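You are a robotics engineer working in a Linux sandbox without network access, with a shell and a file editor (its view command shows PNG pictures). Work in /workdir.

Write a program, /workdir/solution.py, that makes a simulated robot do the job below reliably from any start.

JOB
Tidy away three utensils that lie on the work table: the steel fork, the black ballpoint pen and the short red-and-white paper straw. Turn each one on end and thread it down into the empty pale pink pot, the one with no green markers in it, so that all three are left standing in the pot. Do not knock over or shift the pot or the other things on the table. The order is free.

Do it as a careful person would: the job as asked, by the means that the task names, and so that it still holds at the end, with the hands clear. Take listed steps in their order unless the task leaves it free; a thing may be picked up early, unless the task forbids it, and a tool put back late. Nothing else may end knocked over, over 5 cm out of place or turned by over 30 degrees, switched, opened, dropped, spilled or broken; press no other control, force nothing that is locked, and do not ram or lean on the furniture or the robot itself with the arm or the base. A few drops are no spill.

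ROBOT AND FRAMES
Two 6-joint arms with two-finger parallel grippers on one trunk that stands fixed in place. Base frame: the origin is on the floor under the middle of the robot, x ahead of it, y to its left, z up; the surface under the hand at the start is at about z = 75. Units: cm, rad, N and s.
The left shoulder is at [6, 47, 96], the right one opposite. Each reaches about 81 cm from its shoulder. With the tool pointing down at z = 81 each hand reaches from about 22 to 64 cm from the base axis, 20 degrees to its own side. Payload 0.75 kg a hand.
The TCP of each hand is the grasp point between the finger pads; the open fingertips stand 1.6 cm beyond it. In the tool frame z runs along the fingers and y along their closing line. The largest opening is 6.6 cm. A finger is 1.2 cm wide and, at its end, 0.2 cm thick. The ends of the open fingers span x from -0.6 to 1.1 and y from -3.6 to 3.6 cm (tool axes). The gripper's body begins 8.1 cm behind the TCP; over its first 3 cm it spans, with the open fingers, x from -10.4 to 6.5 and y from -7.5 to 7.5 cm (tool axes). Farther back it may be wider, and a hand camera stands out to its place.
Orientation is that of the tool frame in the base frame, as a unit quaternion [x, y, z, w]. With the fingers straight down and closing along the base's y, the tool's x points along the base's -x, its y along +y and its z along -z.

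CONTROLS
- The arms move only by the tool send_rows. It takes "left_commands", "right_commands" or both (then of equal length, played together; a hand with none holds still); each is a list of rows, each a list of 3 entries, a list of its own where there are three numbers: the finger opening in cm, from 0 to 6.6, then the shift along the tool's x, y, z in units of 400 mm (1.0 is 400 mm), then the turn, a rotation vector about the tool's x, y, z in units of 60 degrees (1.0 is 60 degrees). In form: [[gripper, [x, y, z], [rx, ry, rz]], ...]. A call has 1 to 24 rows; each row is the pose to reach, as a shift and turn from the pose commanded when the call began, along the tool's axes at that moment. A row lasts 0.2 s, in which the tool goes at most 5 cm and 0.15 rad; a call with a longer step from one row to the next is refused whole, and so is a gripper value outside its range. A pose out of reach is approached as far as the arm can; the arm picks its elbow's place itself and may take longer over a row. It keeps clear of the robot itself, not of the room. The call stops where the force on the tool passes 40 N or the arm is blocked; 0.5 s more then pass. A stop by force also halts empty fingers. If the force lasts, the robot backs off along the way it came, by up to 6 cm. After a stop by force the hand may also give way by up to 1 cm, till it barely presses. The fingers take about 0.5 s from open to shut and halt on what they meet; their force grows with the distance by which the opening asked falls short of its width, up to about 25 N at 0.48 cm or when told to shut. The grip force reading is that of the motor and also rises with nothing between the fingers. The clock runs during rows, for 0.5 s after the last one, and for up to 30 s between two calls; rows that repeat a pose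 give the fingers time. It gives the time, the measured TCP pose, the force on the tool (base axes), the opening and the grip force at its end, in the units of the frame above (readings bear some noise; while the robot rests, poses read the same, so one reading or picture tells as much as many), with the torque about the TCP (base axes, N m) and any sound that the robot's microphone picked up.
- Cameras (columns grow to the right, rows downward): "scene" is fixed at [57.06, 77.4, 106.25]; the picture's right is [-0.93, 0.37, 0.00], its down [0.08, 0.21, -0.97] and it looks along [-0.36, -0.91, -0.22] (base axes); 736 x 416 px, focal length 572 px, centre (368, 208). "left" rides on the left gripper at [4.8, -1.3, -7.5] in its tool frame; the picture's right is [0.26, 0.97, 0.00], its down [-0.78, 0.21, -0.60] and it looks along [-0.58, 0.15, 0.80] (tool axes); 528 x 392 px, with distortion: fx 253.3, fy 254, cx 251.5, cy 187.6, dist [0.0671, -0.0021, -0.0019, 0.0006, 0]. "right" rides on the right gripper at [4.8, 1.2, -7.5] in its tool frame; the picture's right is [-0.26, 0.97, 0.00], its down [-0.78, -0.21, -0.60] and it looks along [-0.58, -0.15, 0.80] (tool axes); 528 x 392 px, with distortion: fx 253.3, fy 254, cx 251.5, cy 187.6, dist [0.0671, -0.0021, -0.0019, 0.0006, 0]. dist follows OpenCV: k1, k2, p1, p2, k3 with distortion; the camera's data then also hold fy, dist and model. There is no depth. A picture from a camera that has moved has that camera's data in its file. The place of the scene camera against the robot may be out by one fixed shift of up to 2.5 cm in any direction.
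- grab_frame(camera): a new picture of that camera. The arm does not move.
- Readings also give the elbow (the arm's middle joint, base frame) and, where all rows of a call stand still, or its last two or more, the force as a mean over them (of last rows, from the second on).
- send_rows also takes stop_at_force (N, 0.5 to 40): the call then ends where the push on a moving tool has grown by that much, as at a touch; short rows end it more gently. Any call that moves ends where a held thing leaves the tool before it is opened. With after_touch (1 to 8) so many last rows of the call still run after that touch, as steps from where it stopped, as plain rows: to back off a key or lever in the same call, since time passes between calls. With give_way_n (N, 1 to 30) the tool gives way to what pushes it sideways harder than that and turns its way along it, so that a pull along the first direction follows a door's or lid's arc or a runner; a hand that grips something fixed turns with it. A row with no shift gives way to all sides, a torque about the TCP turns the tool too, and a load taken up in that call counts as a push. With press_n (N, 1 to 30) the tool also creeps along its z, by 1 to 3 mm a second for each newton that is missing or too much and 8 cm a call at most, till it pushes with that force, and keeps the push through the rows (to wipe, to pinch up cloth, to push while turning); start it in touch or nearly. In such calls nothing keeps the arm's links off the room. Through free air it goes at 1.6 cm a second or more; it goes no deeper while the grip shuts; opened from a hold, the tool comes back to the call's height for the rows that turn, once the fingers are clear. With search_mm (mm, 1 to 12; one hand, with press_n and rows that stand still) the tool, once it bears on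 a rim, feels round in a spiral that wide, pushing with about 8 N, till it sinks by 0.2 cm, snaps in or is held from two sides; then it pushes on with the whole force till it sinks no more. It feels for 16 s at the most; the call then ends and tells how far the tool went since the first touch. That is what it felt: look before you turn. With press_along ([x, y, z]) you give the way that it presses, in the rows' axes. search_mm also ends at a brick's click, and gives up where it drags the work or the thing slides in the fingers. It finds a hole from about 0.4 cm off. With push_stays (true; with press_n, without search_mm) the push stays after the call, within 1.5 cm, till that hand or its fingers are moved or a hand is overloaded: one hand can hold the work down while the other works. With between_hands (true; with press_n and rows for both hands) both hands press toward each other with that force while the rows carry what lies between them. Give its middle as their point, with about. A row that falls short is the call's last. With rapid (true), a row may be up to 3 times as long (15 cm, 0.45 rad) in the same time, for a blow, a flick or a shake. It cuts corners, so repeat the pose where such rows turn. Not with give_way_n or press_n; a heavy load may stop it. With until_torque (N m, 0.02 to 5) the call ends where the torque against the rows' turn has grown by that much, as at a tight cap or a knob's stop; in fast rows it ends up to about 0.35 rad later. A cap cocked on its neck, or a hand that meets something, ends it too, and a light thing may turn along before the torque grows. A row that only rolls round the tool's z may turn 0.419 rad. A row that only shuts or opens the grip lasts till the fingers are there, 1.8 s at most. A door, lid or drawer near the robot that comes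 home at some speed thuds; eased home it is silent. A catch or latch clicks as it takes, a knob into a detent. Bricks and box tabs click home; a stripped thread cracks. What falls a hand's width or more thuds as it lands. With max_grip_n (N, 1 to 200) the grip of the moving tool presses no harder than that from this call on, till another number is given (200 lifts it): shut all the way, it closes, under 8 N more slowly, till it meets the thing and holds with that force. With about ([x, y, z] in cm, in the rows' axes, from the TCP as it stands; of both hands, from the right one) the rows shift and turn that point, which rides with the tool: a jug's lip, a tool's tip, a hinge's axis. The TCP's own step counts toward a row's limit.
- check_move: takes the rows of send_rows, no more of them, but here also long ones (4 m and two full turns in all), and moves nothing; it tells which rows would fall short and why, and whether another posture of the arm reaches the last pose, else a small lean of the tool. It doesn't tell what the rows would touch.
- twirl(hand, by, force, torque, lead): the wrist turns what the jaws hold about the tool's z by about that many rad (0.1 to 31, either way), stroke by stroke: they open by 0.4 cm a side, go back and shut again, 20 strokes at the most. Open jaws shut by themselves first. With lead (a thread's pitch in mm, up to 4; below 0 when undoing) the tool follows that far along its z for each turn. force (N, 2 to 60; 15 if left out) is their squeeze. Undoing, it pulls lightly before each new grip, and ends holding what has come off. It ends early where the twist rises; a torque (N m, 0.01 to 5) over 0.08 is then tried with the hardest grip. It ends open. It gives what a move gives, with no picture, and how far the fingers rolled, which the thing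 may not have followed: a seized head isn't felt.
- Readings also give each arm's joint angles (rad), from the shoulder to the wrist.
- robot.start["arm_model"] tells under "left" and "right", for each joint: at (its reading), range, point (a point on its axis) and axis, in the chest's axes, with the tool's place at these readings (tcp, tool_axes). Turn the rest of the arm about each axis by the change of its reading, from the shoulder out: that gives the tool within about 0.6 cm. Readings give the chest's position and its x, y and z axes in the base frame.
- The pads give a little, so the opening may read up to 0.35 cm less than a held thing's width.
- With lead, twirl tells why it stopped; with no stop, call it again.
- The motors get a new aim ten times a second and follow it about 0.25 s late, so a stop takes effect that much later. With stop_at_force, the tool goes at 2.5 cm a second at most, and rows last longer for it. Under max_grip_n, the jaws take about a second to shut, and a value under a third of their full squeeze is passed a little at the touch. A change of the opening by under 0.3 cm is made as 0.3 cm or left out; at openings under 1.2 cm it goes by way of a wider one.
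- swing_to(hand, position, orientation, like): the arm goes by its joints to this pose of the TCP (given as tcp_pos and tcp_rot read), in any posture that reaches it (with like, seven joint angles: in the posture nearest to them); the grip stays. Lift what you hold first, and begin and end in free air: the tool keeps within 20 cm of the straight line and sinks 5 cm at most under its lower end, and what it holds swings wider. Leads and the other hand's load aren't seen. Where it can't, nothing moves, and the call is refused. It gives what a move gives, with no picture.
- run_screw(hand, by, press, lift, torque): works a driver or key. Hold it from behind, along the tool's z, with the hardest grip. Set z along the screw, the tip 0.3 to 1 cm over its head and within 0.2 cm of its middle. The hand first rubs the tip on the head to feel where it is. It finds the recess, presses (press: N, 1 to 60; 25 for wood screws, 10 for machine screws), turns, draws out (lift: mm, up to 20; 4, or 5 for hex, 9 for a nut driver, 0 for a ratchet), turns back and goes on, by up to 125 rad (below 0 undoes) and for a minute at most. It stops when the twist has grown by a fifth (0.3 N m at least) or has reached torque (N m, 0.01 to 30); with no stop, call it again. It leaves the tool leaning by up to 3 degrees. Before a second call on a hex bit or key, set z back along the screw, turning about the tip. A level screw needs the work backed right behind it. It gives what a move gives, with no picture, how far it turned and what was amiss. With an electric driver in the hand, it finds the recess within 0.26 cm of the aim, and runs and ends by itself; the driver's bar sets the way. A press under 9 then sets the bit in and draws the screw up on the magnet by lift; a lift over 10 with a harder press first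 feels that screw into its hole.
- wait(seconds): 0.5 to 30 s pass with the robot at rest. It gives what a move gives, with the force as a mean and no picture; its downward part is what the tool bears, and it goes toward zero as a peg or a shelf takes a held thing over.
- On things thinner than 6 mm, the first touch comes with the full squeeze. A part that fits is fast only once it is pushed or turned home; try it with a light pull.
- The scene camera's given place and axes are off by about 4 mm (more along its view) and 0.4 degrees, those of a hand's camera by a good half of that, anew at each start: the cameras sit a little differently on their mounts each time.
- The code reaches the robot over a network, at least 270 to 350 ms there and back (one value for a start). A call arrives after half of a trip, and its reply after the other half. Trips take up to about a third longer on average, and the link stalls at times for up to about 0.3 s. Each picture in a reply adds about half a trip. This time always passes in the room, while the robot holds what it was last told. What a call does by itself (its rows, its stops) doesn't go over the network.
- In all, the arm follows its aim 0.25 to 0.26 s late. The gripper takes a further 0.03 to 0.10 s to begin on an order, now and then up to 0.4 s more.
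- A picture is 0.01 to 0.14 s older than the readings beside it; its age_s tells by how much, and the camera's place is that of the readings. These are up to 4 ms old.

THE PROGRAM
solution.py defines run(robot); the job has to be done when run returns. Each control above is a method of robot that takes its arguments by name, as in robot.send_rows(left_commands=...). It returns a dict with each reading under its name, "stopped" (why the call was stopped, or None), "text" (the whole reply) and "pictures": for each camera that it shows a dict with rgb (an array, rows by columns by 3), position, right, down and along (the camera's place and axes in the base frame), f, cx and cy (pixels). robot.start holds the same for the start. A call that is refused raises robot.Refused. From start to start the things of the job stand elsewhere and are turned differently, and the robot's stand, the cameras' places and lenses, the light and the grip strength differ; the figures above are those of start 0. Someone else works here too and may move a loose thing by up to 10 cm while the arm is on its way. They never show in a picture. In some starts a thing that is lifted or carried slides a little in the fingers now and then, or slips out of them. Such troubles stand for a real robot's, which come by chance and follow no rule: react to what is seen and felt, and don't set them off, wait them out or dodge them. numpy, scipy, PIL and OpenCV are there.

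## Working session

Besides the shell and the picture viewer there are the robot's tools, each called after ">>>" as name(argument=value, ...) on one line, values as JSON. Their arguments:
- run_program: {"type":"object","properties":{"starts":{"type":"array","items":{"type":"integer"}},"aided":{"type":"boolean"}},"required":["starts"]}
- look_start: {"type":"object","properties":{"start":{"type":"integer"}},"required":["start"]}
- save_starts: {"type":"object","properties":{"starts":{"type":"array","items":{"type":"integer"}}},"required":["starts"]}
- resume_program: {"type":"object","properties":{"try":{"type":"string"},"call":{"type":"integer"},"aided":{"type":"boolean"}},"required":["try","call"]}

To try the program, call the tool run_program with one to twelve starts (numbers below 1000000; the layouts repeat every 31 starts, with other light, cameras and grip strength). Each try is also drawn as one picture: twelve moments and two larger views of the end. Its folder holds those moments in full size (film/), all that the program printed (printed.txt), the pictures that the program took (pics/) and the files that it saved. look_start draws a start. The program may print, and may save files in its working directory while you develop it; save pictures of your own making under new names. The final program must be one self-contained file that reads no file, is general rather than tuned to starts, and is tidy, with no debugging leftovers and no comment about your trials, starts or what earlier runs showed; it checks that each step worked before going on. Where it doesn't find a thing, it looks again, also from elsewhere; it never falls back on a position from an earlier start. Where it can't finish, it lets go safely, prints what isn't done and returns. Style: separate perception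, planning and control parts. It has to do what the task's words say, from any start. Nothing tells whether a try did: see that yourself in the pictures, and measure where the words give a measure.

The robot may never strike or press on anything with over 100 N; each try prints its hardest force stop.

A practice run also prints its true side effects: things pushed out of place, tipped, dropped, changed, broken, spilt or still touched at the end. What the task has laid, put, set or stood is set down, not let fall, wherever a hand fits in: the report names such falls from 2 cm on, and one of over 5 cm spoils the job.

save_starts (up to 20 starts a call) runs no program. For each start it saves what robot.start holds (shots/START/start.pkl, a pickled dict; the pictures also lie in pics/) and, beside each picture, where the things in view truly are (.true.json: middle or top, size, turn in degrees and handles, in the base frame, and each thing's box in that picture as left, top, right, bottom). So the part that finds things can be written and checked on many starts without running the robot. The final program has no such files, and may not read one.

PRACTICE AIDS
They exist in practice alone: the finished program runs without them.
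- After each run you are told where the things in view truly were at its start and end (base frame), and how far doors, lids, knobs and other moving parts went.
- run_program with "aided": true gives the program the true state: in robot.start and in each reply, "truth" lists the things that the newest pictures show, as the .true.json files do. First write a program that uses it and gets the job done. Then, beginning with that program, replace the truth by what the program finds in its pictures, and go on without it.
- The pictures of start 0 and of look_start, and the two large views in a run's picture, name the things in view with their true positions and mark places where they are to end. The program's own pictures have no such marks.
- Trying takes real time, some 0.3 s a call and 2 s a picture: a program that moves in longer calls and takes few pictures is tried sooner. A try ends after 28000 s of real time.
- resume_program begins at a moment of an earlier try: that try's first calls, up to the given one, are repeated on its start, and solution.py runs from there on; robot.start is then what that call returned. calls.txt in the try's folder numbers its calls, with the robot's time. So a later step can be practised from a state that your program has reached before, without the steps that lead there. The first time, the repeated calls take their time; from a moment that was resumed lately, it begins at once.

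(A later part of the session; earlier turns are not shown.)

```bash
cd /workdir && cat src/b_map.py
```

```text
# ============================================================================
# Perception: pictures, and the table map that calibrates arms and cameras
# ============================================================================

def finger_hulls(gap):
    """Convex pieces that cover the two fingers, in the tool frame."""
    blade = ([(x, y, 1.6) for x in (0.0, 0.85) for y in (0.0, 0.2)]
             + [(x, y, -4.2) for x in (-2.1, 2.0) for y in (0.55, 2.6)])
    bulge = [(1.1 + 1.35 * math.cos(a), y, -4.75 + 1.35 * math.sin(a))
             for a in np.radians([-60, -20, 20, 60, 100]) for y in (0.7, 3.0)]
    root = [(x, y, z) for x, z in ((2.3, -4.2), (-2.1, -4.2), (1.8, -7.0), (-2.7, -7.0))
            for y in (0.6, 2.8)]
    return [(np.array(piece) + [0, gap / 2, 0]) * [1, sign, 1]
            for piece in (blade, bulge, root) for sign in (1, -1)]


def tones(rgb):
    """Logarithmic lightness, warmth (red over blue) and crimson (red and blue over green)."""
    red, green, blue = np.moveaxis(np.log(rgb + 8), -1, 0)
    return np.stack([(red + green + blue) / 3, red - blue, red + blue - 2 * green], axis=-1)


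class Grid:
    """A level raster: column numbers grow with x, row numbers with y."""

    def __init__(self, low, high, cell):
        self.cell = cell
        self.origin = np.array(low[:2], float)
        self.size = tuple(max(1, int(round((high[k] - low[k]) / cell))) for k in (0, 1))

    @classmethod
    def around(cls, centre, reach, cell):
        centre = np.asarray(centre[:2], float)
        return cls(centre - reach, centre + reach, cell)

    def places(self, cells):
        return self.origin + self.cell * np.asarray(cells, float)

    def cells(self, places):
        return (np.asarray(places, float)[..., :2] - self.origin) / self.cell

    def lookup(self, raster, places):
        cells = np.clip(np.rint(self.cells(places)).astype(int), 0, np.subtract(self.size, 1))
        return raster[cells[:, 1], cells[:, 0]]

    def mesh(self):
        return np.meshgrid(*(np.float32(self.origin[k] + self.cell * np.arange(self.size[k]))
                             for k in (0, 1)))


class View:
    """One undistorted picture of a hand camera, with the camera's best known pose."""

    def __init__(self, picture, side, gap):
        self.side, self.gap = side, gap
        self.K = np.array([[picture["f"], 0, picture["cx"]],
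                           [0, picture.get("fy", picture["f"]), picture["cy"]], [0, 0, 1]])
        raw = np.ascontiguousarray(picture["rgb"], np.uint8)
        dist = np.array(picture.get("dist", np.zeros(5)), float)
        self.rgb = cv2.undistort(raw, self.K, dist)
        self.frame = cv2.undistort(np.full(raw.shape[:2], 255, np.uint8), self.K, dist) == 255
        axes = np.array([picture["right"], picture["down"], picture["along"]], float).T
        self.reported = Pose(np.array(picture["position"], float), Rotation.from_matrix(axes).as_matrix())
        self.camera = self.reported
        self.tool = None            # true pose of the tool
        self.q = None               # joint readings
        self.clear = None           # pixels that the fingers do not cover
        self.nudge = np.zeros(6)    # what the arm's calibration leaves unexplained

    @property
    def tones(self):
        return tones(cv2.GaussianBlur(np.float32(self.rgb), (0, 0), 0.6))

    def mask_fingers(self, mount, margin=7):
        covered = np.uint8(~self.frame)
        for hull in finger_hulls(self.gap):
            points = mount.local(hull)
            points[:, 2] = np.maximum(points[:, 2], 0.3)
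            pixels = (points / points[:, 2:]) @ self.K.T
            cv2.fillConvexPoly(covered, cv2.convexHull(np.int32(pixels[:, :2])), 1)
        grown = cv2.dilate(covered, cv2.getStructuringElement(cv2.MORPH_ELLIPSE, (2 * margin + 1,) * 2))
        self.clear = np.uint8(grown == 0)

    def pixels(self, points):
        local = self.camera.local(points)
        depth = np.maximum(local[..., 2:], 1e-3)
        return (local / depth)[..., :2] @ self.K[:2, :2].T + self.K[:2, 2]

    def sees(self, points):
        """Which points are in the picture and covered by neither the fingers nor the plinth."""
        x, z, eye = points[..., 0], points[..., 2], self.camera.p
        exposed = (x > PLINTH_FRONT_X) | ((PLINTH_FRONT_X - x) * (eye[2] - z) < (PLINTH_BOTTOM_Z - z) * (eye[0] - x))
        pixels = np.rint(np.clip(self.pixels(points), -1, 9999)).astype(int)
        rows, columns = self.clear.shape
        u, v = pixels[..., 0], pixels[..., 1]
        inside = (u >= 0) & (u < columns) & (v >= 0) & (v < rows)
        return exposed & inside & (self.clear[v.clip(0, rows - 1), u.clip(0, columns - 1)] > 0)

    def sample(self, image, points):
        """Values of an image of this view at a table of 3-D points; NaN where they are hidden."""
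        pixels = np.float32(np.clip(self.pixels(points), -10, 9999))
        values = np.float32(cv2.remap(image, pixels[..., 0], pixels[..., 1], cv2.INTER_LINEAR))
        values[~self.sees(points)] = np.nan
        return values

    def homography(self, z=TABLE_Z, camera=None):
        """From (x, y) on a level plane to pixels."""
        camera = camera or self.camera
        return self.K @ np.c_[camera.R[0], camera.R[1], (z * UP - camera.p) @ camera.R]

    def rectify(self, image, grid, z=TABLE_Z, slant=1.6):
        """The image as seen from straight above on a level plane, and where that is valid."""
        to_plane = np.array([[grid.cell, 0, grid.origin[0]], [0, grid.cell, grid.origin[1]], [0, 0, 1]])
        warp = self.homography(z) @ to_plane
        eye, along = self.camera.p, self.camera.R[:, 2]
        height = eye[2] - z
        shrink = grid.cell * self.K[0, 0] / max(height, 1.0)
        if shrink > 1.2:
            image = cv2.GaussianBlur(image, (0, 0), 0.4 * shrink)
        flat = cv2.warpPerspective(image, warp, grid.size, flags=cv2.INTER_LINEAR | cv2.WARP_INVERSE_MAP)
        valid = cv2.warpPerspective(self.clear, warp, grid.size,
                                    flags=cv2.INTER_NEAREST | cv2.WARP_INVERSE_MAP) > 0
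        x, y = grid.mesh()
        x, y = x - eye[0], y - eye[1]
        valid &= (x * x + y * y < (slant * height) ** 2) & (x * along[0] + y * along[1] > height * along[2])
        return flat, valid


def transfer(homography, points):
    mapped = np.c_[points, np.ones(len(points))] @ homography.T
    return mapped[:, :2] / mapped[:, 2:]


def masked_blur(image, weight, sigma):
    total = cv2.GaussianBlur(weight, (0, 0), sigma) + 1e-4
    if image.ndim == 3:
        weight, total = weight[..., None], total[..., None]
    return cv2.GaussianBlur(image * weight, (0, 0), sigma) / total


def texture(view, grid):
    """Band-passed, contrast-normalised top view of the table, and where it is valid."""
    grey = np.log(np.float32(view.rgb).mean(axis=2) + 10)
    flat, valid = view.rectify(grey, grid)
    weight = np.float32(valid & (grid.mesh()[0] > PLINTH_FRONT_X + 1))
    band = masked_blur(flat, weight, 0.8) - masked_blur(flat, weight, 4)
    return band / np.sqrt(masked_blur(band * band, weight, 4) + 1e-5) * weight, weight


def peak_offset(before, peak, after):
    return 0.5 * (before - after) / (before - 2 * peak + after - 1e-9)


def match_views(first, second, grid, search, most=90):
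    """Pixel pairs at which two views show the same spot of the table, or None."""
    half, reach = 12, int(math.ceil(search / grid.cell))
    (a, a_ok), (b, b_ok) = texture(first, grid), texture(second, grid)
    window = (2 * half + 1,) * 2
    shared = cv2.blur(a_ok, window) * cv2.blur(b_ok, window) > 0.85
    step = max(7, int(math.sqrt(shared.sum() / most)))
    pad = half + reach
    a, b = np.pad(a, pad), np.pad(b, pad)
    pairs = []
    for row, column in np.argwhere(shared[::step, ::step]) * step:
        patch = a[row + reach:row + reach + window[0], column + reach:column + reach + window[0]]
        scores = cv2.matchTemplate(b[row:row + 2 * pad + 1, column:column + 2 * pad + 1],
                                   patch, cv2.TM_CCOEFF_NORMED)
        _, best, _, (i, j) = cv2.minMaxLoc(scores)
        if best > 0.5 and 0 < min(i, j) and max(i, j) < 2 * reach:
            pairs.append((column, row, column + i - reach + peak_offset(*scores[j, i - 1:i + 2]),
                          row + j - reach + peak_offset(*scores[j - 1:j + 2, i])))
    if len(pairs) < 12:
        return None
    pairs = np.array(pairs, float)
    found, inliers = cv2.findHomography(pairs[:, :2], pairs[:, 2:], cv2.RANSAC, 1.0)
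    if found is None or inliers.sum() < max(12, 0.35 * len(pairs)):
        return None
    pairs = pairs[inliers.ravel() > 0]
    return (transfer(first.homography(), grid.places(pairs[:, :2])),
            transfer(second.homography(), grid.places(pairs[:, 2:])))


class TableMap:
    """Ties the hand cameras' pictures together by the table's texture.

    The adjustment yields, for each arm, the offsets of its joint readings, the shift of
    its base and the seat of its camera, and with them the true pose of tool and camera.
    """

    ARM_PRIOR = np.r_[0.03, 0.01, 0.01, 0.06, 0.06, 0.07, [0.4] * 3, [0.18] * 3, [0.004] * 3]
    VIEW_PRIOR = np.r_[[0.06] * 3, [0.0025] * 3]
    AREA = Grid((PLINTH_FRONT_X, -80), (100, 80), 1.0)

    def __init__(self, start, arms):
        self.arms = arms
        self.errors = {side: np.zeros(len(self.ARM_PRIOR)) for side in SIDES}
        self.mounts = {}
        for side in SIDES:
            model = start["arm_model"][side]
            tool = arms[side].pose(np.array(model["at"])[Kinematics.JOINTS])
            self.mounts[side] = tool.inverse().then(View(start["pictures"][side], side, OPEN).reported)
        self.views, self.links = [], {}

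    def true_pose(self, side, readings, errors=None):
        errors = self.errors[side] if errors is None else errors
        return self.arms[side].pose(readings + errors[:6]).shifted(errors[6:9])

    def readings(self, side, pose):
        """Joint readings at which the tool truly has this pose."""
        errors = self.errors[side]
        return self.arms[side].joints(pose.shifted(-errors[6:9])) - errors[:6]

    def mount(self, side, errors=None):
        errors = self.errors[side] if errors is None else errors
        return Pose(self.mounts[side].p + errors[9:12], rot(errors[12:]) @ self.mounts[side].R)

    def _poses(self, view, errors, nudge):
        tool = self.true_pose(view.side, view.q, errors)
        tool = Pose(tool.p + nudge[:3], rot(nudge[3:]) @ tool.R)
        return tool, tool.then(self.mount(view.side, errors))

    def _place(self, view):
        view.tool, view.camera = self._poses(view, self.errors[view.side], view.nudge)

    def view(self, picture, side, gap):
        """A view posed by the calibration as it stands."""
        view = View(picture, side, gap)
        view.q = self.arms[side].joints(view.reported.then(self.mounts[side].inverse()))
        view.mask_fingers(self.mount(side))
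        self._place(view)
        return view

    def add(self, view, search=0.9):
        """Take a view into the map; tells whether it could be tied to earlier ones."""
        self.views.append(view)
        tied = self._link(len(self.views) - 1, search)
        if tied:
            self._adjust()
        return tied

    def rebuild(self):
        """Match all views anew, now that their poses are roughly right."""
        self.links = {}
        for index in range(1, len(self.views)):
            self._link(index, 0.9)
        self._adjust()

    def _link(self, index, search, partners=3):
        view = self.views[index]
        blank = np.zeros(view.clear.shape, np.uint8)
        seen = [other.rectify(blank, self.AREA)[1] for other in self.views[:index + 1]]
        overlaps = [seen[index] & other for other in seen[:index]]
        tied = 0
        for other in np.argsort([-overlap.sum() for overlap in overlaps])[:partners + 2]:
            cells = np.argwhere(overlaps[other])[:, ::-1]
            if len(cells) < 50 or tied == partners:
                break
            grid = Grid(self.AREA.places(cells.min(axis=0)) - search,
                        self.AREA.places(cells.max(axis=0)) + search, 0.15 if search < 2 else 0.22)
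            pairs = match_views(view, self.views[other], grid, search)
            if pairs is not None:
                self.links[index, other] = pairs
                tied += 1
        return tied > 0

    def _adjust(self, rounds=4):
        """Robust Gauss-Newton over both arms' errors and every view's nudge."""
        size = len(self.ARM_PRIOR)
        prior = np.r_[np.tile(self.ARM_PRIOR, 2), np.tile(self.VIEW_PRIOR, len(self.views))]
        for _ in range(rounds):
            state = np.concatenate([self.errors[side] for side in SIDES] + [v.nudge for v in self.views])
            normal, gradient = np.diag(prior ** -2.0), state / prior ** 2
            planes = [self._plane_slopes(view) for view in self.views]
            columns = [np.r_[size * SIDES.index(view.side) + np.arange(size), 2 * size + 6 * k + np.arange(6)]
                       for k, view in enumerate(self.views)]
            for (i, j), (at_i, at_j) in self.links.items():
                for source, target, origin, goal in ((i, j, at_i, at_j), (j, i, at_j, at_i)):
                    misfit, slopes = self._transfer_misfit(planes[source], planes[target], origin, goal)
                    weight = 0.5 / (1 + misfit ** 2)
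                    both = np.r_[columns[source], columns[target]]
                    np.add.at(normal, np.ix_(both, both), slopes.T @ (slopes * weight[:, None]))
                    np.add.at(gradient, both, slopes.T @ (misfit * weight))
            state = state - np.linalg.solve(normal, gradient)
            self.errors = {side: state[size * k:size * (k + 1)] for k, side in enumerate(SIDES)}
            for view, nudge in zip(self.views, state[2 * size:].reshape(-1, 6)):
                view.nudge = nudge
                self._place(view)

    def _plane_slopes(self, view, step=1e-5):
        """The view's table homography and its derivatives by the arm's errors and the nudge."""
        state = np.r_[self.errors[view.side], view.nudge]
        plane = view.homography()
        moved = [view.homography(camera=self._poses(view, x[:-6], x[-6:])[1])
                 for x in state + step * np.eye(len(state))]
        return plane, (np.array(moved) - plane) / step

    @staticmethod
    def _transfer_misfit(source, target, origin, goal):
        inverse = np.linalg.inv(source[0])
        across = target[0] @ inverse
        changes = np.concatenate([-across @ source[1] @ inverse, target[1] @ inverse])
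        points = np.c_[origin, np.ones(len(origin))]
        mapped = points @ across.T
        pixels = mapped[:, :2] / mapped[:, 2:]
        moved = np.einsum("kab,nb->nak", changes, points)
        slopes = (moved[:, :2] - pixels[..., None] * moved[:, 2:]) / mapped[:, 2:, None]
        return (pixels - goal).ravel(), slopes.reshape(-1, len(changes))
```

```bash
cd /workdir && cat src/e_control.py; cat lib/base.py | head -60; cat runs/040_start340/pics/176_right.json; ls runs | sed 's/_start.*//' | uniq -c | tr '\n' ' '; ls runs/*/log.pkl | wc -l; nproc; df -h . | tail -1
```

```text
# ============================================================================
# Control
# ============================================================================

class Setback(Exception):
    """A step did not work out; the job may try again."""


class Hand:
    """Moves one arm to true poses, allowing for its reading errors and joint friction."""

    def __init__(self, robot, side, table):
        self.robot, self.side, self.table = robot, side, table
        self.arm = table.arms[side]
        self.opening = OPEN
        self.cargo = None           # the utensil it holds, in the tool frame
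        self.source = None          # the pose at which it took that
        self.slipped = False        # whether that has left the fingers
        self.offset = np.zeros(3)   # true place as last seen, less that reckoned from the joints
        self._read(robot.start)
        self.aim = self.read_pose   # commanded pose, in the readings' terms

    def _read(self, reply):
        side = self.side
        self.q = np.array(reply[side + "_joint angles"])[Kinematics.JOINTS]
        self.gap = reply[side + "_finger_gap"]
        self.read_pose = Pose(np.array(reply[side + "_tcp_pos"]),
                              Rotation.from_quat(reply[side + "_tcp_rot"]).as_matrix())

    @property
    def pose(self):
        return self.table.true_pose(self.side, self.q).shifted(self.offset)

    def joints_for(self, pose):
        return self.table.readings(self.side, pose.shifted(-self.offset))

    def picture(self, search=None):
        """A new view; with a search radius it is also tied into the table map."""
        view = self.table.view(self.robot.grab_frame(camera=self.side)["pictures"][self.side], self.side, self.gap)
        if search:
            self.table.add(view, search)
        self.offset = view.tool.p - self.table.true_pose(self.side, self.q).p
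        return view

    def synchronise(self):
        """Swing to the pose that is read, which makes command and posture known. Needs free air."""
        self.aim = self.read_pose
        try:
            self._read(self.robot.swing_to(hand=self.side, position=self.aim.p.tolist(),
                                           orientation=Rotation.from_matrix(self.aim.R).as_quat().tolist(),
                                           like=np.insert(self.arm.joints(self.aim), 2, 0.0).tolist()))
        except self.robot.Refused:
            pass

    def _send(self, poses, **options):
        """Play commanded poses as rows."""
        for first in range(0, len(poses), 24):
            batch = poses[first:first + 24]
            rows = [[self.opening, (self.aim.local(pose.p) / 40).tolist(),
                     (rotvec(self.aim.R.T @ pose.R) / rad(60)).tolist()] for pose in batch]
            try:
                reply = self.robot.send_rows(**{self.side + "_commands": rows}, **options)
            except self.robot.Refused as refusal:
                raise Setback(f"a move of the {self.side} arm was refused: {refusal}")
            self._read(reply)
            self.aim = self.read_pose if reply["stopped"] else batch[-1]
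            if reply["stopped"]:
                self.slipped = self.slipped or "left the tool" in reply["stopped"]
                raise Setback(f"the {self.side} arm was stopped: {reply['stopped']}")

    def _lags(self, q):
        """How far the command is ahead of a joint that moves down, and up, its range."""
        elbow, wrist, tool = self.arm.links(q)
        out = heading(self.arm.sense * q[0])
        upper, hand = (elbow - self.arm.shoulder) @ out, (tool.p - wrist) @ out
        return (1e-3 * np.array([-2.3, -25 - 0.9 * upper - 0.3 * hand, -17, -2.1, -4.5, -3]),
                1e-3 * np.array([2.9, 4.5 - 0.3 * (upper + hand), 0.5 - 0.25 * hand, 4.3, 3.8, 3.9]))

    def _rows(self, path, step):
        """Commanded poses along a dense joint path, each joint led by its friction."""
        lead = self.arm.joints(self.aim) - self.q
        poses, last, last_q = [], self.aim, self.q
        for k, (before, q) in enumerate(zip(path, path[1:]), 1):
            lead = np.clip(lead + 10 * (q - before), *self._lags(q))
            pose = self.arm.pose(np.clip(q + lead, self.arm.low, self.arm.high))
            distance, angle = last.apart(pose)
            share = max(distance / step, angle / min(0.06 * step, 0.15), np.abs(q - last_q).max() / 0.3)
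            if share >= 0.85 or k == len(path) - 1:
                count = max(1, math.ceil(max(distance / 4.8, angle / 0.147, share / 1.3)))
                poses += [last.toward(pose, (n + 1) / count) for n in range(count)]
                last, last_q = pose, q
        return poses

    def follow(self, stops, step=3.5, rest=1):
        """Go through joint readings, straight in joint space between them."""
        if np.abs(self.arm.joints(self.read_pose) - self.q).max() > 1:
            raise Setback(f"the {self.side} wrist has turned over")
        path = [self.q]
        for stop in stops:
            count = max(1, math.ceil(np.abs(stop - path[-1]).max() / 0.005))
            path += list(np.linspace(path[-1], stop, count + 1)[1:])
        poses = self._rows(path, step)
        self._send(poses + poses[-1:] * rest)

    def line(self, *goals, step=1.5):
        """Go straight from one true pose to the next."""
        stops, begin = [], self.pose
        for goal in goals:
            distance, angle = begin.apart(goal)
            count = max(1, math.ceil(max(distance / 1.0, angle / 0.05)))
            stops += [self.joints_for(begin.toward(goal, (k + 1) / count)) for k in range(count)]
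            begin = goal
        if np.abs(np.diff([self.q] + stops, axis=0)).max() > 2:
            raise Setback(f"the {self.side} wrist cannot follow a straight line here")
        self.follow(stops, step)

    def trim(self, goal, point=FINGERTIP, tolerance=0.2, tries=2):
        """Work off what is left of a tool point's way to where a true pose puts it."""
        for _ in range(tries):
            if np.linalg.norm(self.pose.apply(point) - goal.apply(point)) < tolerance:
                break
            miss = self.joints_for(goal) - self.q
            command = self.arm.joints(self.aim)
            low, high = self._lags(self.q)
            slack = np.where(miss > 0, np.maximum(high - command + self.q, 0), np.minimum(low - command + self.q, 0))
            self.nudge(self.arm.pose(command + miss + 0.85 * slack * (np.abs(miss) > 0.0025)))

    def nudge(self, aim, step=0.8):
        """Move the commanded pose itself."""
        distance, angle = self.aim.apart(aim)
        count = max(1, math.ceil(max(distance / step, angle / 0.1)))
        self._send([self.aim.toward(aim, (k + 1) / count) for k in range(count)] + [aim])

    def touch_down(self, goal, hover):
        """Rest the fingertips on the surface, or a hair over it; tells whether they got down to the goal.

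        Open fingers that are canted keep pressing lightly, so that the hand sinks as they shut.
        """
        tip = lowest_tip(goal.R)
        sink = self.gap / 2 * abs(goal.R[2, 1])
        self._feel(goal.shifted(sink * UP), tip)
        if self.cargo or sink < 0.1:
            surface = self.read_pose.apply(tip)[2]
            self._ease(tip, 0.1 * hover)
            if hover and self.read_pose.apply(tip)[2] > surface + 0.22:
                return self.touch_down(goal, hover=False)
        return (self.pose.apply(tip) - goal.apply(tip))[2] < sink + 0.8

    def _feel(self, goal, tip, step=0.15):
        """Go down in small steps until the tip stays put for longer than friction alone explains."""
        self.line(goal.shifted(2 * UP), goal.shifted(0.6 * UP), step=0.6)
        stalls = 0
        while stalls < 3 and (self.pose.apply(tip) - goal.apply(tip))[2] > -0.8:
            before = self.read_pose.apply(tip)[2]
            self.nudge(self.aim.shifted(-step * UP))
            stalls = 0 if before - self.read_pose.apply(tip)[2] > 0.35 * step else stalls + 1

    def _ease(self, tip, rise):
        """Stop pressing, by leaving the joints to their friction, and raise the tip with the wrist."""
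        low, high = self._lags(self.q)
        inset = 0.15 * (high - low)
        lead = np.clip(self.arm.joints(self.aim) - self.q, low + inset, high - inset)
        heights = [self.arm.pose(self.q + change).apply(tip)[2] for change in 1e-3 * np.eye(7, 6, -1)]
        slopes = (np.array(heights[1:]) - heights[0]) / 1e-3 * [0, 0, 0, 1, 1, 0]
        turn = rise * slopes / max(slopes @ slopes, 25.0)
        lead = np.where(np.abs(turn) > 0.001, np.where(turn > 0, high, low), lead)
        self.nudge(self.arm.pose(self.q + turn + lead), step=3.0)

    def clasp(self, cargo, source):
        """Shut the fingers on a utensil; tells whether they hold it, and opens them again if not."""
        self.cargo, self.source, self.slipped = cargo, source, False
        self.grip(0, rows=6, max_grip_n=cargo.kind.squeeze)
        if not self.holds():
            self.release(cargo.kind.opening)
        return self.cargo is not None

    def release(self, opening=None):
        """Open the fingers; gives the place of what they held."""
        rod, self.cargo = self.cargo.carried_by(self.pose), None
        self.grip(opening or rod.kind.release, rows=5)
        return rod

    def holds(self):
        """Whether the finger gap is that of its utensil."""
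        return self.cargo.kind.gaps[0] < self.gap < self.cargo.kind.gaps[1]

    def grip(self, opening, rows=3, **options):
        self.opening = float(opening)
        self._send([self.aim] * rows, **options)
import math, pickle
import numpy as np
import cv2
from scipy.spatial.transform import Rotation

def rot(v): return Rotation.from_rotvec(np.asarray(v,float)).as_matrix()
def rotvec(R): return Rotation.from_matrix(R).as_rotvec()
def rx(a): c,s=math.cos(a),math.sin(a); return np.array([[1,0,0],[0,c,-s],[0,s,c]])
def ry(a): c,s=math.cos(a),math.sin(a); return np.array([[c,0,s],[0,1,0],[-s,0,c]])
def rz(a): c,s=math.cos(a),math.sin(a); return np.array([[c,-s,0],[s,c,0],[0,0,1]])
DOWN=np.diag([-1.,1,-1])
def tool(az,lean,roll=0.):
    "tool whose -x side faces az; lean>0 points the fingers toward az"
    return rz(az)@rx(roll)@ry(-lean)@DOWN
LINK=np.array([[0,0,1.],[0,1,0],[-1,0,0]])
class Kin:
    def __init__(s,model,chest):
        P=np.array(model['point']); A=np.array(model['axis']); q=np.array(model['at'])
        s.sh=P[1]+chest; s.sign=A[0][2]
        s.l1=np.linalg.norm(P[3]-P[1]); s.l2=np.linalg.norm(P[5]-P[3]); s.l3=np.linalg.norm(np.array(model['tcp'])-P[5])
        psi=s.sign*q[0]; f=np.array([math.cos(psi),math.sin(psi),0])
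        u=P[3]-P[1]; s.o1=math.atan2(u@f,u[2])-q[1]
        v=P[5]-P[3]; s.o2=math.atan2(-v[2],v@f)-q[1]-q[3]
        s.lo,s.hi=np.array(model['range']).T
    def fk(s,q):
        psi=s.sign*q[0]; a=q[1]+s.o1; ph=q[1]+q[3]+s.o2
        Z=rz(psi)
        el=s.sh+Z@np.array([s.l1*math.sin(a),0,s.l1*math.cos(a)])
        wr=el+Z@np.array([s.l2*math.cos(ph),0,-s.l2*math.sin(ph)])
        R=Z@ry(ph)@rx(s.sign*q[4])@ry(q[5])@rx(s.sign*q[6])@LINK
        return wr+s.l3*R[:,2],R,el,wr
    def ik(s,p,R,margin=0.0):
        w=np.asarray(p)-s.l3*R[:,2]-s.sh
        d=np.linalg.norm(w)
        if d>s.l1+s.l2-0.02 or d<8: return None
        psi=math.atan2(w[1],w[0]); r=math.hypot(w[0],w[1])
        a=math.atan2(r,w[2])-math.acos((s.l1**2+d*d-s.l2**2)/(2*s.l1*d))
        ph=math.atan2(s.l1*math.cos(a)-w[2],r-s.l1*math.sin(a))
        M=(rz(psi)@ry(ph)).T@R@LINK.T
        q5=math.acos(np.clip(M[0,0],-1,1))
        q4=math.atan2(M[1,0],-M[2,0]); q6=math.atan2(M[0,1],M[0,2])
        q1=a-s.o1
        q=np.array([s.sign*psi,q1,0,ph-s.o2-q1,s.sign*q4,q5,s.sign*q6])
        m=np.array([1,1,0,1,1,1,1])*margin
        if (q<s.lo+m-1e-9).any() or (q>s.hi-m+1e-9).any(): return None
        return q
class Arm:
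    def __init__(s,robot,name,log):
        s.robot=robot; s.name=name; s.log=log
        st=robot.start
        s.kin=Kin(st['arm_model'][name],np.array(st['chest position']))
        s.read(st); s.cp=s.p.copy(); s.cR=s.R.copy(); s.grip=6.6
    def read(s,r):
        n=s.name
        s.p=np.array(r[n+'_tcp_pos'],float); s.R=Rotation.from_quat(r[n+'_tcp_rot']).as_matrix()
        s.q=np.array(r[n+'_joint angles'],float); s.gap=r[n+'_finger_gap']; s.F=np.array(r[n+'_contact_force']); s.gf=r[n+'_gripper_force']; s.last=r
    def rows(s,poses,grip=None,**kw):
        if grip is not None: s.grip=grip
        for i in range(0,len(poses),24):
            ch=poses[i:i+24]
{"position": [31.3, -6.53, 104.72], "right": [-0.6696, 0.7426, 0.01], "down": [0.6325, 0.5632, 0.5319], "along": [0.3894, 0.3625, -0.8467], "f": 253.3, "cx": 251.5, "cy": 187.6, "fy": 254.0, "dist": [0.0671, -0.0021, -0.0019, 0.0006, 0], "model": "radial", "age_s": 0.029}      1 003       2 004       1 005       1 006       1 007       2 008      12 009       2 010      12 011       3 012       3 013      12 014       9 015       1 016       1 017      10 018       6 019       4 020       6 021       1 022       6 023       4 024       4 025      10 026      10 027      10 028      10 029       2 030       1 031       1 032       4 033       8 034       4 035       1 036       1 037      10 038      10 039      11 040 136
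2
/dev/vda        252G  9.5G   72G  12% /
```

>>> save_starts(starts=[340])

```text
shots/340: start.pkl, pics/000_scene.true.json, pics/000_right.true.json, pics/000_left.true.json
```

```bash
cd /workdir && cat src/d_plan.py; cat lib/t42.py | head -50; cat lib/summ.py; cat lib/ends.py
```

```text
# ============================================================================
# Planning
# ============================================================================

def box_points(xs, ys, zs, spacing=1.5):
    return np.array(list(itertools.product(
        *(np.linspace(low, high, math.ceil((high - low) / spacing) + 1) for low, high in (xs, ys, zs)))))


BODY = np.vstack([box_points((-3.0, 3.0), (-7.5, 7.5), (-10.5, -7.5)),        # rail
                  box_points((3.5, 6.5), (-2.8, 2.8), (-10.5, -7.2)),         # camera
                  box_points((-10.4, -4.4), (-2.8, 2.8), (-14.0, -8.1), 3),   # block opposite
                  box_points((-3.5, 3.5), (-3.5, 3.5), (-23.0, -13.0), 3.5)])  # wrist
SKEWS = np.radians([0, -10, 10, -20, 20, -30, 30, -40, 40])
CANTS = np.radians([0, -8, 8, -15, 15, -21, 21])


@functools.lru_cache(maxsize=None)
def finger_points(gap):
    """Points on both fingers and between them, in the tool frame."""
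    hulls = finger_hulls(gap)
    edges = np.vstack([np.linspace(hulls[0][:4], hulls[0][4:], 7).reshape(-1, 3), hulls[2], hulls[4]])
    return np.vstack([edges * [1, share, 1] for share in (1, 0.4, -0.4, -1)])


def shortfall(value, wanted):
    return max(0.0, 1 - value / wanted) ** 2


@dataclass
class Scene:
    """What is known of the table."""
    pot: np.ndarray = None                          # middle of the rim
    lying: dict = field(default_factory=dict)       # rods by kind
    standing: dict = field(default_factory=dict)
    clutter: np.ndarray = None                      # over TableMap.AREA: where there is no bare table
    elbow_room: np.ndarray = None                   # and the distance to what may be tall

    def set_clutter(self, covered, tall):
        """Take in the clutter masks, without the utensils, the pot and its shadow."""
        x, y = TableMap.AREA.mesh()
        tall = tall & (np.hypot(x - self.pot[0], y - self.pot[1]) > 13)
        for rod in self.lying.values():
            tall &= rod.distance(np.dstack([x, y, np.full_like(x, SURFACE_Z)])) > 2.5
        self.clutter = covered
        self.elbow_room = cv2.distanceTransform(np.uint8(~tall), cv2.DIST_L2, 5) * TableMap.AREA.cell

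    def clearance(self, points, ignore=None):
        """Least distance from points to the robot's stand, the pot and the utensils."""
        nearest = np.hypot(np.maximum(points[:, 0] - PLINTH_FRONT_X, 0),
                           np.maximum(points[:, 2] - PLINTH_TOP_Z, 0))
        for x, y, radius in COLUMNS:
            nearest = np.minimum(nearest, np.hypot(points[:, 0] - x, points[:, 1] - y) - radius)
        if self.pot is not None:
            radius = np.hypot(*(points - self.pot)[:, :2].T)
            across = np.maximum(np.maximum(radius - POT_RADIUS, POT_BORE - radius), 0)
            nearest = np.minimum(nearest, np.hypot(across, np.maximum(points[:, 2] - POT_RIM_Z, 0)))
        for rod in [*self.lying.values(), *self.standing.values()]:
            if rod.kind != ignore:
                nearest = np.minimum(nearest, rod.distance(points) - rod.kind.radius)
        return nearest.min()

    def hides(self, rod, eye):
        """Whether other things cover much of a lying rod's place, seen from a point."""
        return np.mean([self.clearance(np.linspace(point, eye, 40), rod.kind) < 0.8 for point in rod.points()]) > 0.3

    def hand_clearance(self, pose, gap, ignore=None):
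        body = pose.apply(BODY)
        if np.any(self.covered(body) & (body[:, 2] < CLUTTER_Z + 0.6)):
            return 0.0
        return min(self.clearance(np.vstack([body, pose.apply(finger_points(gap))]), ignore),
                   body[:, 2].min() - TABLE_Z)

    def covered(self, points):
        if self.clutter is None:
            return np.zeros(len(points), bool)
        return TableMap.AREA.lookup(self.clutter, points)

    def room(self, points):
        """Least distance from points to whatever may be tall."""
        if self.elbow_room is None:
            return math.inf
        return np.hypot(TableMap.AREA.lookup(self.elbow_room, points), np.maximum(points[:, 2] - TALL_Z, 0)).min()

    def crowding(self, pose):
        """The cost of having the hand's body low over other things, or close to tall ones."""
        body = pose.apply(BODY)
        overhang = np.mean(self.covered(body) * np.clip((TABLE_Z + 18 - body[:, 2]) / 12, 0, 1))
        return 6 * overhang + 20 * shortfall(self.room(body), 5.0)

    def move_pot(self, centre):
        """Put the pot, with what stands in it, where it is seen."""
        self.standing = {kind: rod.shifted(centre - self.pot) for kind, rod in self.standing.items()}
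        self.pot = centre

    def summit(self):
        """Height of the pot with what stands in it."""
        return max([POT_RIM_Z] + [rod.head[2] for rod in self.standing.values()])


@dataclass
class Move:
    """A pose for one hand, the utensil's place in that hand, and how awkward it is."""
    side: str
    pose: Pose
    cargo: Rod
    cost: float


class Planner:
    EMPTY_FLOOR = TABLE_Z + 18      # lowest point of an empty hand on its way
    LADEN_FLOOR = TABLE_Z + 11      # and of a hand with its utensil
    FOOT_GAP = 0.9                  # between foot and pot floor when the fingers open
    SHIFT_COST = 7.0                # of laying a utensil somewhere else first
    SHIFT_LEANS = (-30, -20, -10, 0, 5, 10, 20, 30, 40)

    def __init__(self, table, scene):
        self.table, self.scene = table, scene

    def slack(self, side, *poses):
        arm = self.table.arms[side]
        return min(arm.slack(self.table.readings(side, pose)) for pose in poses)

    def outward(self, side, point):
        return azimuth(point - self.table.arms[side].shoulder)

    def within_reach(self, side, pose):
        """The pose, drawn toward the shoulder if it lies too far out."""
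        arm = self.table.arms[side]
        for _ in range(30):
            if arm.stretch(pose) > 1.5:
                break
            pose = pose.shifted(-heading(self.outward(side, pose.p - arm.hand * pose.R[:, 2])))
        return pose

    # ---- grasps ----

    def grasp(self, side, rod, lean, hold=None, backward=False, skew=0.0, cant=0.0):
        """Fingertips on the surface astride a lying rod, leaning toward its foot.

        With a skew the fingers stand askew to the rod and turn it as they close; with a cant
        the hand is tipped about the rod's axis.
        """
        kind = rod.kind
        hold = hold or kind.hold
        along = azimuth(rod.footward)
        spot = rod.foot - hold * heading(along) - kind.rise(0) * UP
        axes = tool_axes(along + skew + math.pi * backward, lean, cant)
        pose = Pose(spot - axes @ lowest_tip(axes), axes)
        foot = spot + hold * heading(along + skew) + kind.rise(0) * UP
        cargo = Rod(kind, foot, foot + kind.length * unit(spot + kind.rise(hold) * UP - foot))
        cost = self._stance_cost(side, pose, kind)
        if skew:                                    # the swinging rod may shove the pot
            pot = np.r_[self.scene.pot[:2], rod.foot[2]]
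            cost += 4 * kind.stiffness * max(0, min(rod.distance(pot), POT_RADIUS + 2) - cargo.distance(pot))
        return Move(side, pose, cargo.carried_by(pose.inverse()), cost)

    def _twists(self, rod):
        """The skews and cants to choose from for a lying rod, as (cost, skew, cant); the cheapest first.

        Fingers that turn a rod also press it down, so a card beneath it may turn along.
        """
        kind = rod.kind
        drag = 12 * self.scene.covered(rod.points()).mean() ** 2
        return sorted((1.5 * bool(skew) + kind.stiffness * (skew / rad(15)) ** 2 + drag * abs(skew) / rad(10)
                       + 4 * bool(cant) + (cant / rad(8)) ** 2, skew, cant)
                      for skew, cant in itertools.product(SKEWS, CANTS if kind.reversible else CANTS[:1]))

    def _ranked(self, rod, styles):
        """Yields the possible grasps of a rod with their styles, the cheapest first.

        A style is a cost followed by the leading arguments of `grasp`.
        """
        twists, pool = self._twists(rod), []
        for (toll, skew, cant), (bound, *_) in zip(twists, twists[1:] + [(math.inf,)]):
            for cost, *style in styles:
                grasp = self.grasp(*style, skew=skew, cant=cant)
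                grasp.cost += cost + toll
                if grasp.cost < math.inf:
                    pool.append((grasp, style))
            pool.sort(key=lambda entry: entry[0].cost)
            while pool and pool[0][0].cost < bound:
                yield pool.pop(0)

    def lift(self, pose, cargo):
        """Poses that raise a grasped rod, drawing it out from under the plinth first."""
        rod = cargo.carried_by(pose)
        under = PLINTH_FRONT_X + 1.5 - min(rod.foot[0], rod.head[0])
        if under <= 0:
            return [pose.shifted(3 * UP)]
        out = under * heading(0)
        return [pose.shifted(0.4 * UP), pose.shifted(out + 0.4 * UP), pose.shifted(out + 3 * UP)]

    def _stance_cost(self, side, pose, kind):
        slack = self.slack(side, pose, pose.shifted(4 * UP))
        clearance = self.scene.hand_clearance(pose, kind.opening, ignore=kind) if slack > 0.01 else 0
        if clearance < 0.6:
            return math.inf
        return 14 * shortfall(clearance, 3.5) + 4 * shortfall(slack, 0.3) + self.scene.crowding(pose)

    def pick(self, rod):
        """The grasp that is best together with the insertion it leads to; its cost is that of both."""
        rods = [rod, rod.reversed()] if rod.kind.reversible else [rod]
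        styles = [(((lean - 35) / 20) ** 2, side, way, rad(lean))
                  for side, way, lean in itertools.product(SIDES, rods, range(40, 4, -5))]
        best, onward = None, {}
        for grasp, (side, _, lean) in self._ranked(rod, styles):
            if best and grasp.cost >= best.cost:
                break
            if (side, lean) not in onward:
                onward[side, lean] = self.insertion(side, grasp.cargo)
            if onward[side, lean]:
                grasp.cost += onward[side, lean].cost
                best = grasp if not best or grasp.cost < best.cost else best
        return best

    def fetch(self, rod):
        """The grasp to make, with a set-down pose if the rod has to be laid elsewhere first; or None."""
        grasp = self.pick(rod)
        if grasp is None or grasp.cost > self.SHIFT_COST + 4:
            shift = self.shift(rod)
            if shift and (grasp is None or shift[0].cost < grasp.cost):
                return shift
        return grasp and (grasp, None)

    def shift(self, rod):
        """A grasp and a set-down that bring the rod to a better place, or None."""
        kind = rod.kind
        holds = (0.5, 0.3, 0.7) if kind.reversible else (kind.hold / kind.length, 0.42, 0.3)
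        usual = {side: self.insertion(side, self.grasp(side, rod, rad(35)).cargo) for side in SIDES}
        usual = {side: move.cost for side, move in usual.items() if move}
        best = None
        for side in SIDES if usual else ():
            styles = [(((lean - 10) / 40) ** 2 + 4 * abs(hold - holds[0]),
                       side, rod, rad(lean), hold * kind.length, backward)
                      for lean, hold, backward in itertools.product(self.SHIFT_LEANS, holds, (False, True))]
            grasp, style = next(self._ranked(rod, styles), (None, None))
            for cost, place in self._free_places(rod) if grasp else ():
                cost += grasp.cost + self.SHIFT_COST
                if best and cost + min(usual.values()) >= best[0].cost:
                    break
                set_down = self.grasp(side, place, *style[2:])
                cost += set_down.cost
                if cost < math.inf:
                    cost += min(self.grasp(other, place, rad(35)).cost + usual[other] for other in usual)
                if cost < (best[0].cost if best else math.inf):
                    best = replace(grasp, cost=cost), set_down.pose
        return best

    def _free_places(self, rod):
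        """Places on the bare table between the arms for a rod, as (cost, rod), the nearest first."""
        kind, places = rod.kind, []
        for dx, dy, turn in itertools.product(range(-24, 25, 4), range(-36, 37, 4), range(-180, 180, 30)):
            place = Rod.lying(kind, rod.middle + (dx, dy, 0), azimuth(-rod.footward) + rad(turn))
            places.append((math.hypot(dx, dy) / 12 + abs(turn) / 120, place))
        for cost, place in sorted(places, key=lambda entry: entry[0]):
            points = place.points()
            if (np.abs(points[:, 1]).max() < COLUMNS[1][1] and not self.scene.covered(points).any()
                    and self.scene.clearance(points, ignore=kind) > 4 and self.scene.room(points) > 8):
                yield cost, place

    # ---- insertions ----

    def insertion(self, side, cargo):
        """The best pose with the utensil threaded into the pot, or None.

        The fingers lean toward the pot from its side; the utensil's head leans away from them.
        """
        scene, kind = self.scene, cargo.kind
        down = cargo.footward
        crook = math.atan2(-down[0], down[2])
        depth = POT_RIM_Z - POT_FLOOR_Z
        best = None
        for turn, tilt in itertools.product(np.radians(sorted(range(-180, 180, 15), key=abs)),
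                                            np.radians([16, 10, 22, 28])):
            lean = crook - tilt
            if not 0 <= lean <= rad(60):
                continue
            axes = tool_axes(turn + math.pi, -lean)
            slant = axes @ down
            centred = scene.pot + slant * (depth - self.FOOT_GAP) / -slant[2] * [0.5, 0.5, 1]
            middle = Pose(centred - axes @ cargo.foot, axes)
            base_cost = (((tilt - rad(16)) / rad(10)) ** 2 + (max(0, lean - rad(42)) / rad(10)) ** 2
                         + (turn / rad(70)) ** 2)
            if best and base_cost >= best.cost:
                continue
            outside = self.hover(middle, cargo), self.standoff(side, middle, cargo)
            slack = self.slack(side, middle, *outside)
            if slack < 0.03 or min(scene.hand_clearance(pose, 1.0, kind) for pose in outside) < 2:
                continue
            base_cost += 4 * shortfall(slack, 0.3)
            for ahead, aside in itertools.product((0, -0.6, 0.6), (0, -0.7, 0.7, -1.4, 1.4)):
                pose = middle.shifted(ahead * heading(turn) + aside * heading(turn + math.pi / 2))
                rod = cargo.carried_by(pose)
                inside = np.linspace(rod.foot, rod.foot - slant * depth / -slant[2], 10)
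                to_wall = POT_BORE - kind.radius - np.hypot(*(inside - scene.pot)[:, :2].T).max()
                to_others = min([other.distance(rod.points(20)[2:]).min() - other.kind.radius - kind.radius
                                 for other in scene.standing.values()], default=9.0)
                cost = base_cost + 8 * shortfall(to_wall, 1.8) + 3 * shortfall(to_others, 1.0)
                if to_wall < 0.3 or (best and cost >= best.cost):
                    continue
                clearance = scene.hand_clearance(pose, kind.release, ignore=kind)
                cost += 10 * shortfall(clearance, 1.6) + scene.crowding(pose)
                if clearance > 0.1 and (not best or cost < best.cost):
                    best = Move(side, pose, cargo, cost)
        return best

    def hover(self, pose, cargo, height=None):
        """The pose drawn back along the utensil until its foot is at that height, or over everything."""
        rod = cargo.carried_by(pose)
        height = height or self.scene.summit() + 1.8
        return pose.shifted(rod.footward * (height - rod.foot[2]) / rod.footward[2])

    def standoff(self, side, pose, cargo, target=None):
        """Near the pot, from where the camera sees its place, or another target, beside the utensil."""
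        target = self.scene.pot if target is None else target
        axes = tool_axes(azimuth(pose.R[:, 2]) + math.pi, -rad(25))
        eye = self.table.mount(side).p
        sight = axes @ (np.array([1.6, math.copysign(3.5, eye[1]), 1.6]) - eye)
        height = self.scene.summit() + 2.5 + (axes @ (eye - cargo.foot))[2]
        return Pose(target + sight * (height - POT_RIM_Z) / sight[2] - axes @ eye, axes)

    # ---- looks and routes ----

    def look(self, side, point, facing, tilts=(15, 30, 45, 55), distances=(22, 26, 31)):
        """A pose from which the camera sees the point between the open fingertips, or None."""
        mount = self.table.mount(side)
        sight = unit(FINGERTIP - mount.p)
        dip = math.atan2(-sight[0], sight[2])
        for swing, tilt, distance in itertools.product((0, -20, 20, -45, 45, -90, 90, 180), tilts, distances):
            axes = tool_axes(facing + rad(swing), rad(tilt) - dip)
            pose = Pose(point - axes @ (mount.p + distance * sight), axes)
            if (self.slack(side, pose) > 0.08 and self.lowest(pose) > TABLE_Z + 6
                    and self.scene.hand_clearance(pose, OPEN) > 3):
                return pose
        return None

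    @staticmethod
    def outline(pose, cargo=None):
        parts = [BODY, finger_points(1.0), cargo.points()] if cargo else [BODY, finger_points(OPEN)]
        return pose.apply(np.vstack(parts))

    def lowest(self, pose, cargo=None):
        return self.outline(pose, cargo)[:, 2].min()

    def clear_above(self, side, pose, cargo=None):
        """The pose raised until hand and utensil are over the pot and all in it."""
        return self.within_reach(side, pose.shifted(max(0, self.scene.summit() + 2 - self.lowest(pose, cargo)) * UP))

    def route(self, side, begin, goal, cargo=None, floor=None):
        """Joint stops that lead up from one pose, across, and down to another."""
        floor = floor or (self.LADEN_FLOOR if cargo else self.EMPTY_FLOOR)
        for extra in range(0, 19, 3):
            tops = [self.within_reach(side, pose.shifted(max(0, floor + extra - self.lowest(pose, cargo)) * UP))
                    for pose in (begin, goal)]
            ends = [self.table.readings(side, pose) for pose in tops]
            outlines = [self.outline(self.table.true_pose(side, q), cargo) for q in np.linspace(*ends, 25)]
            if all(points[:, 2].min() > floor - 1.5 and min(self.scene.clearance(points), self.scene.room(points)) > 1.8
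                   for points in outlines):
                break
        rise = [begin.toward(tops[0], share) for share in (0.25, 0.5, 0.75, 1)]
        fall = [tops[1].toward(goal, share) for share in (0, 0.25, 0.5, 0.75, 1)]
        return [self.table.readings(side, pose) for pose in rise + fall]
__name__='x'; exec(open('/workdir/lib/plan3.py').read())
sc,P=world(4); rod=sc.lying[STRAW]
arm=P.table.arms['left']; print(arm.upper,arm.fore,arm.hand,arm.shoulder,arm.low,arm.high)
def pose_of(rod,lean,skew,roll,hold):
    along=azimuth(rod.footward); spot=rod.foot-hold*heading(along)-STRAW.rise(0)*UP
    axes=tool_axes(along+skew,lean,roll); return Pose(spot-axes@lowest_tip(axes),axes)
for side in SIDES:
  for skew in (0,10,20,30,40):
    for roll in (0,5,10,15,20):
        best=[]
        for way,lean,hold,s,r in itertools.product((rod,rod.reversed()),range(-40,56,5),(1.6,5.1,8.6),(1,-1),(1,-1)):
            p=pose_of(way,rad(lean),rad(s*skew),rad(r*roll),hold)
            best.append((round(min(P.table.arms[side].stretch(p),P.table.arms[side].stretch(p.shifted(4*UP))),2),round(P.slack(side,p,p.shifted(4*UP)),2),lean,hold,way is rod))
        print(side,skew,roll,max(best), max(best,key=lambda b:b[1]))
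import sys,glob,re,os
for d in sorted(glob.glob('/workdir/runs/%s_*'%sys.argv[1]),key=lambda d:int(d.split('start')[1])):
    n=int(d.split('start')[1]); print('==',os.path.basename(d),'layout',n%31,'|',' / '.join(l.strip() for l in open(d+'/printed.txt')))
    if not os.path.exists(d+'/notes.txt'): continue
    L=open(d+'/notes.txt').read().split('\n'); out=[]
    for l in L:
        if 'grasp' in l: out.append('\n   '+re.sub(r'\s+',' ',l))
        elif 'presence' in l: out.append('p'+l.split()[-1])
        elif 'touch' in l: out.append('z'+re.findall(r'[-\d.]+',l.split('miss')[1])[2])
        elif 'closed' in l: out.append('g'+l.split()[-1])
        elif 'carry' in l and 'tilt' in l:
            m=re.search(r'tilt (\S+) pred (\S+) foot z (\S+) pred (\S+)',l); out.append('t%s/%s'%(m[1],m[2])+('(%+.1f)'%(float(m[3])-float(m[4]))))
        elif 'insert' in l: out.append('ins'+l.split()[-1])
        elif re.match(r'\s*\d+\s+pot ',l): out.append('P'+(re.findall(r'\[([\d.]*)',l)[0] or '-'))
        elif 'standing' in l: out.append('S'+l.split()[2][0]+l.split()[3])
        elif re.match(r'\s*\d+\s+lying',l): out.append('L'+l.split()[2][0]+(re.findall(r'\[([\d.]*)',l)[0] or '-'))
        elif 'MOVED' in l or 'STOPPED' in l or 'SOUND' in l or ' lay ' in l: out.append('<<'+re.sub(r'\s+',' ',l)+'>>')
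    print('  ',' '.join(out))
import sys,glob,json,re,numpy as np
from PIL import Image, ImageDraw
ds=sorted(glob.glob('/workdir/runs/%s_*'%sys.argv[1]),key=lambda d:int(d.split('start')[1]))
S=256; out=Image.new('RGB',(S*5,S*2*((len(ds)+4)//5)))
import pickle
SC=pickle.load(open('/workdir/keep/scenes.pkl','rb'))
for i,d in enumerate(ds):
    n=int(d.split('start')[1]); pot=np.array(SC[n%31][1]['pen pot']['centre'],float); pot[2]=84.5
    fs=sorted(glob.glob(d+'/pics/*.png'))[-2:]
    for j,f in enumerate(fs):
        c=json.load(open(f[:-3]+'json')); v=pot-c['position']; z=v@c['along']
        u=c['cx']+c['f']*(v@c['right'])/z; w=c['cy']+c['f']*(v@c['down'])/z
        im=Image.open(f).crop((int(u-95),int(w-95),int(u+95),int(w+95))).resize((S,S),Image.LANCZOS)
        ImageDraw.Draw(im).text((4,4),str(n),fill=(255,255,0)); out.paste(im,(S*(i%5),S*(2*(i//5)+j)))
out.save('/tmp/ends.png')
```

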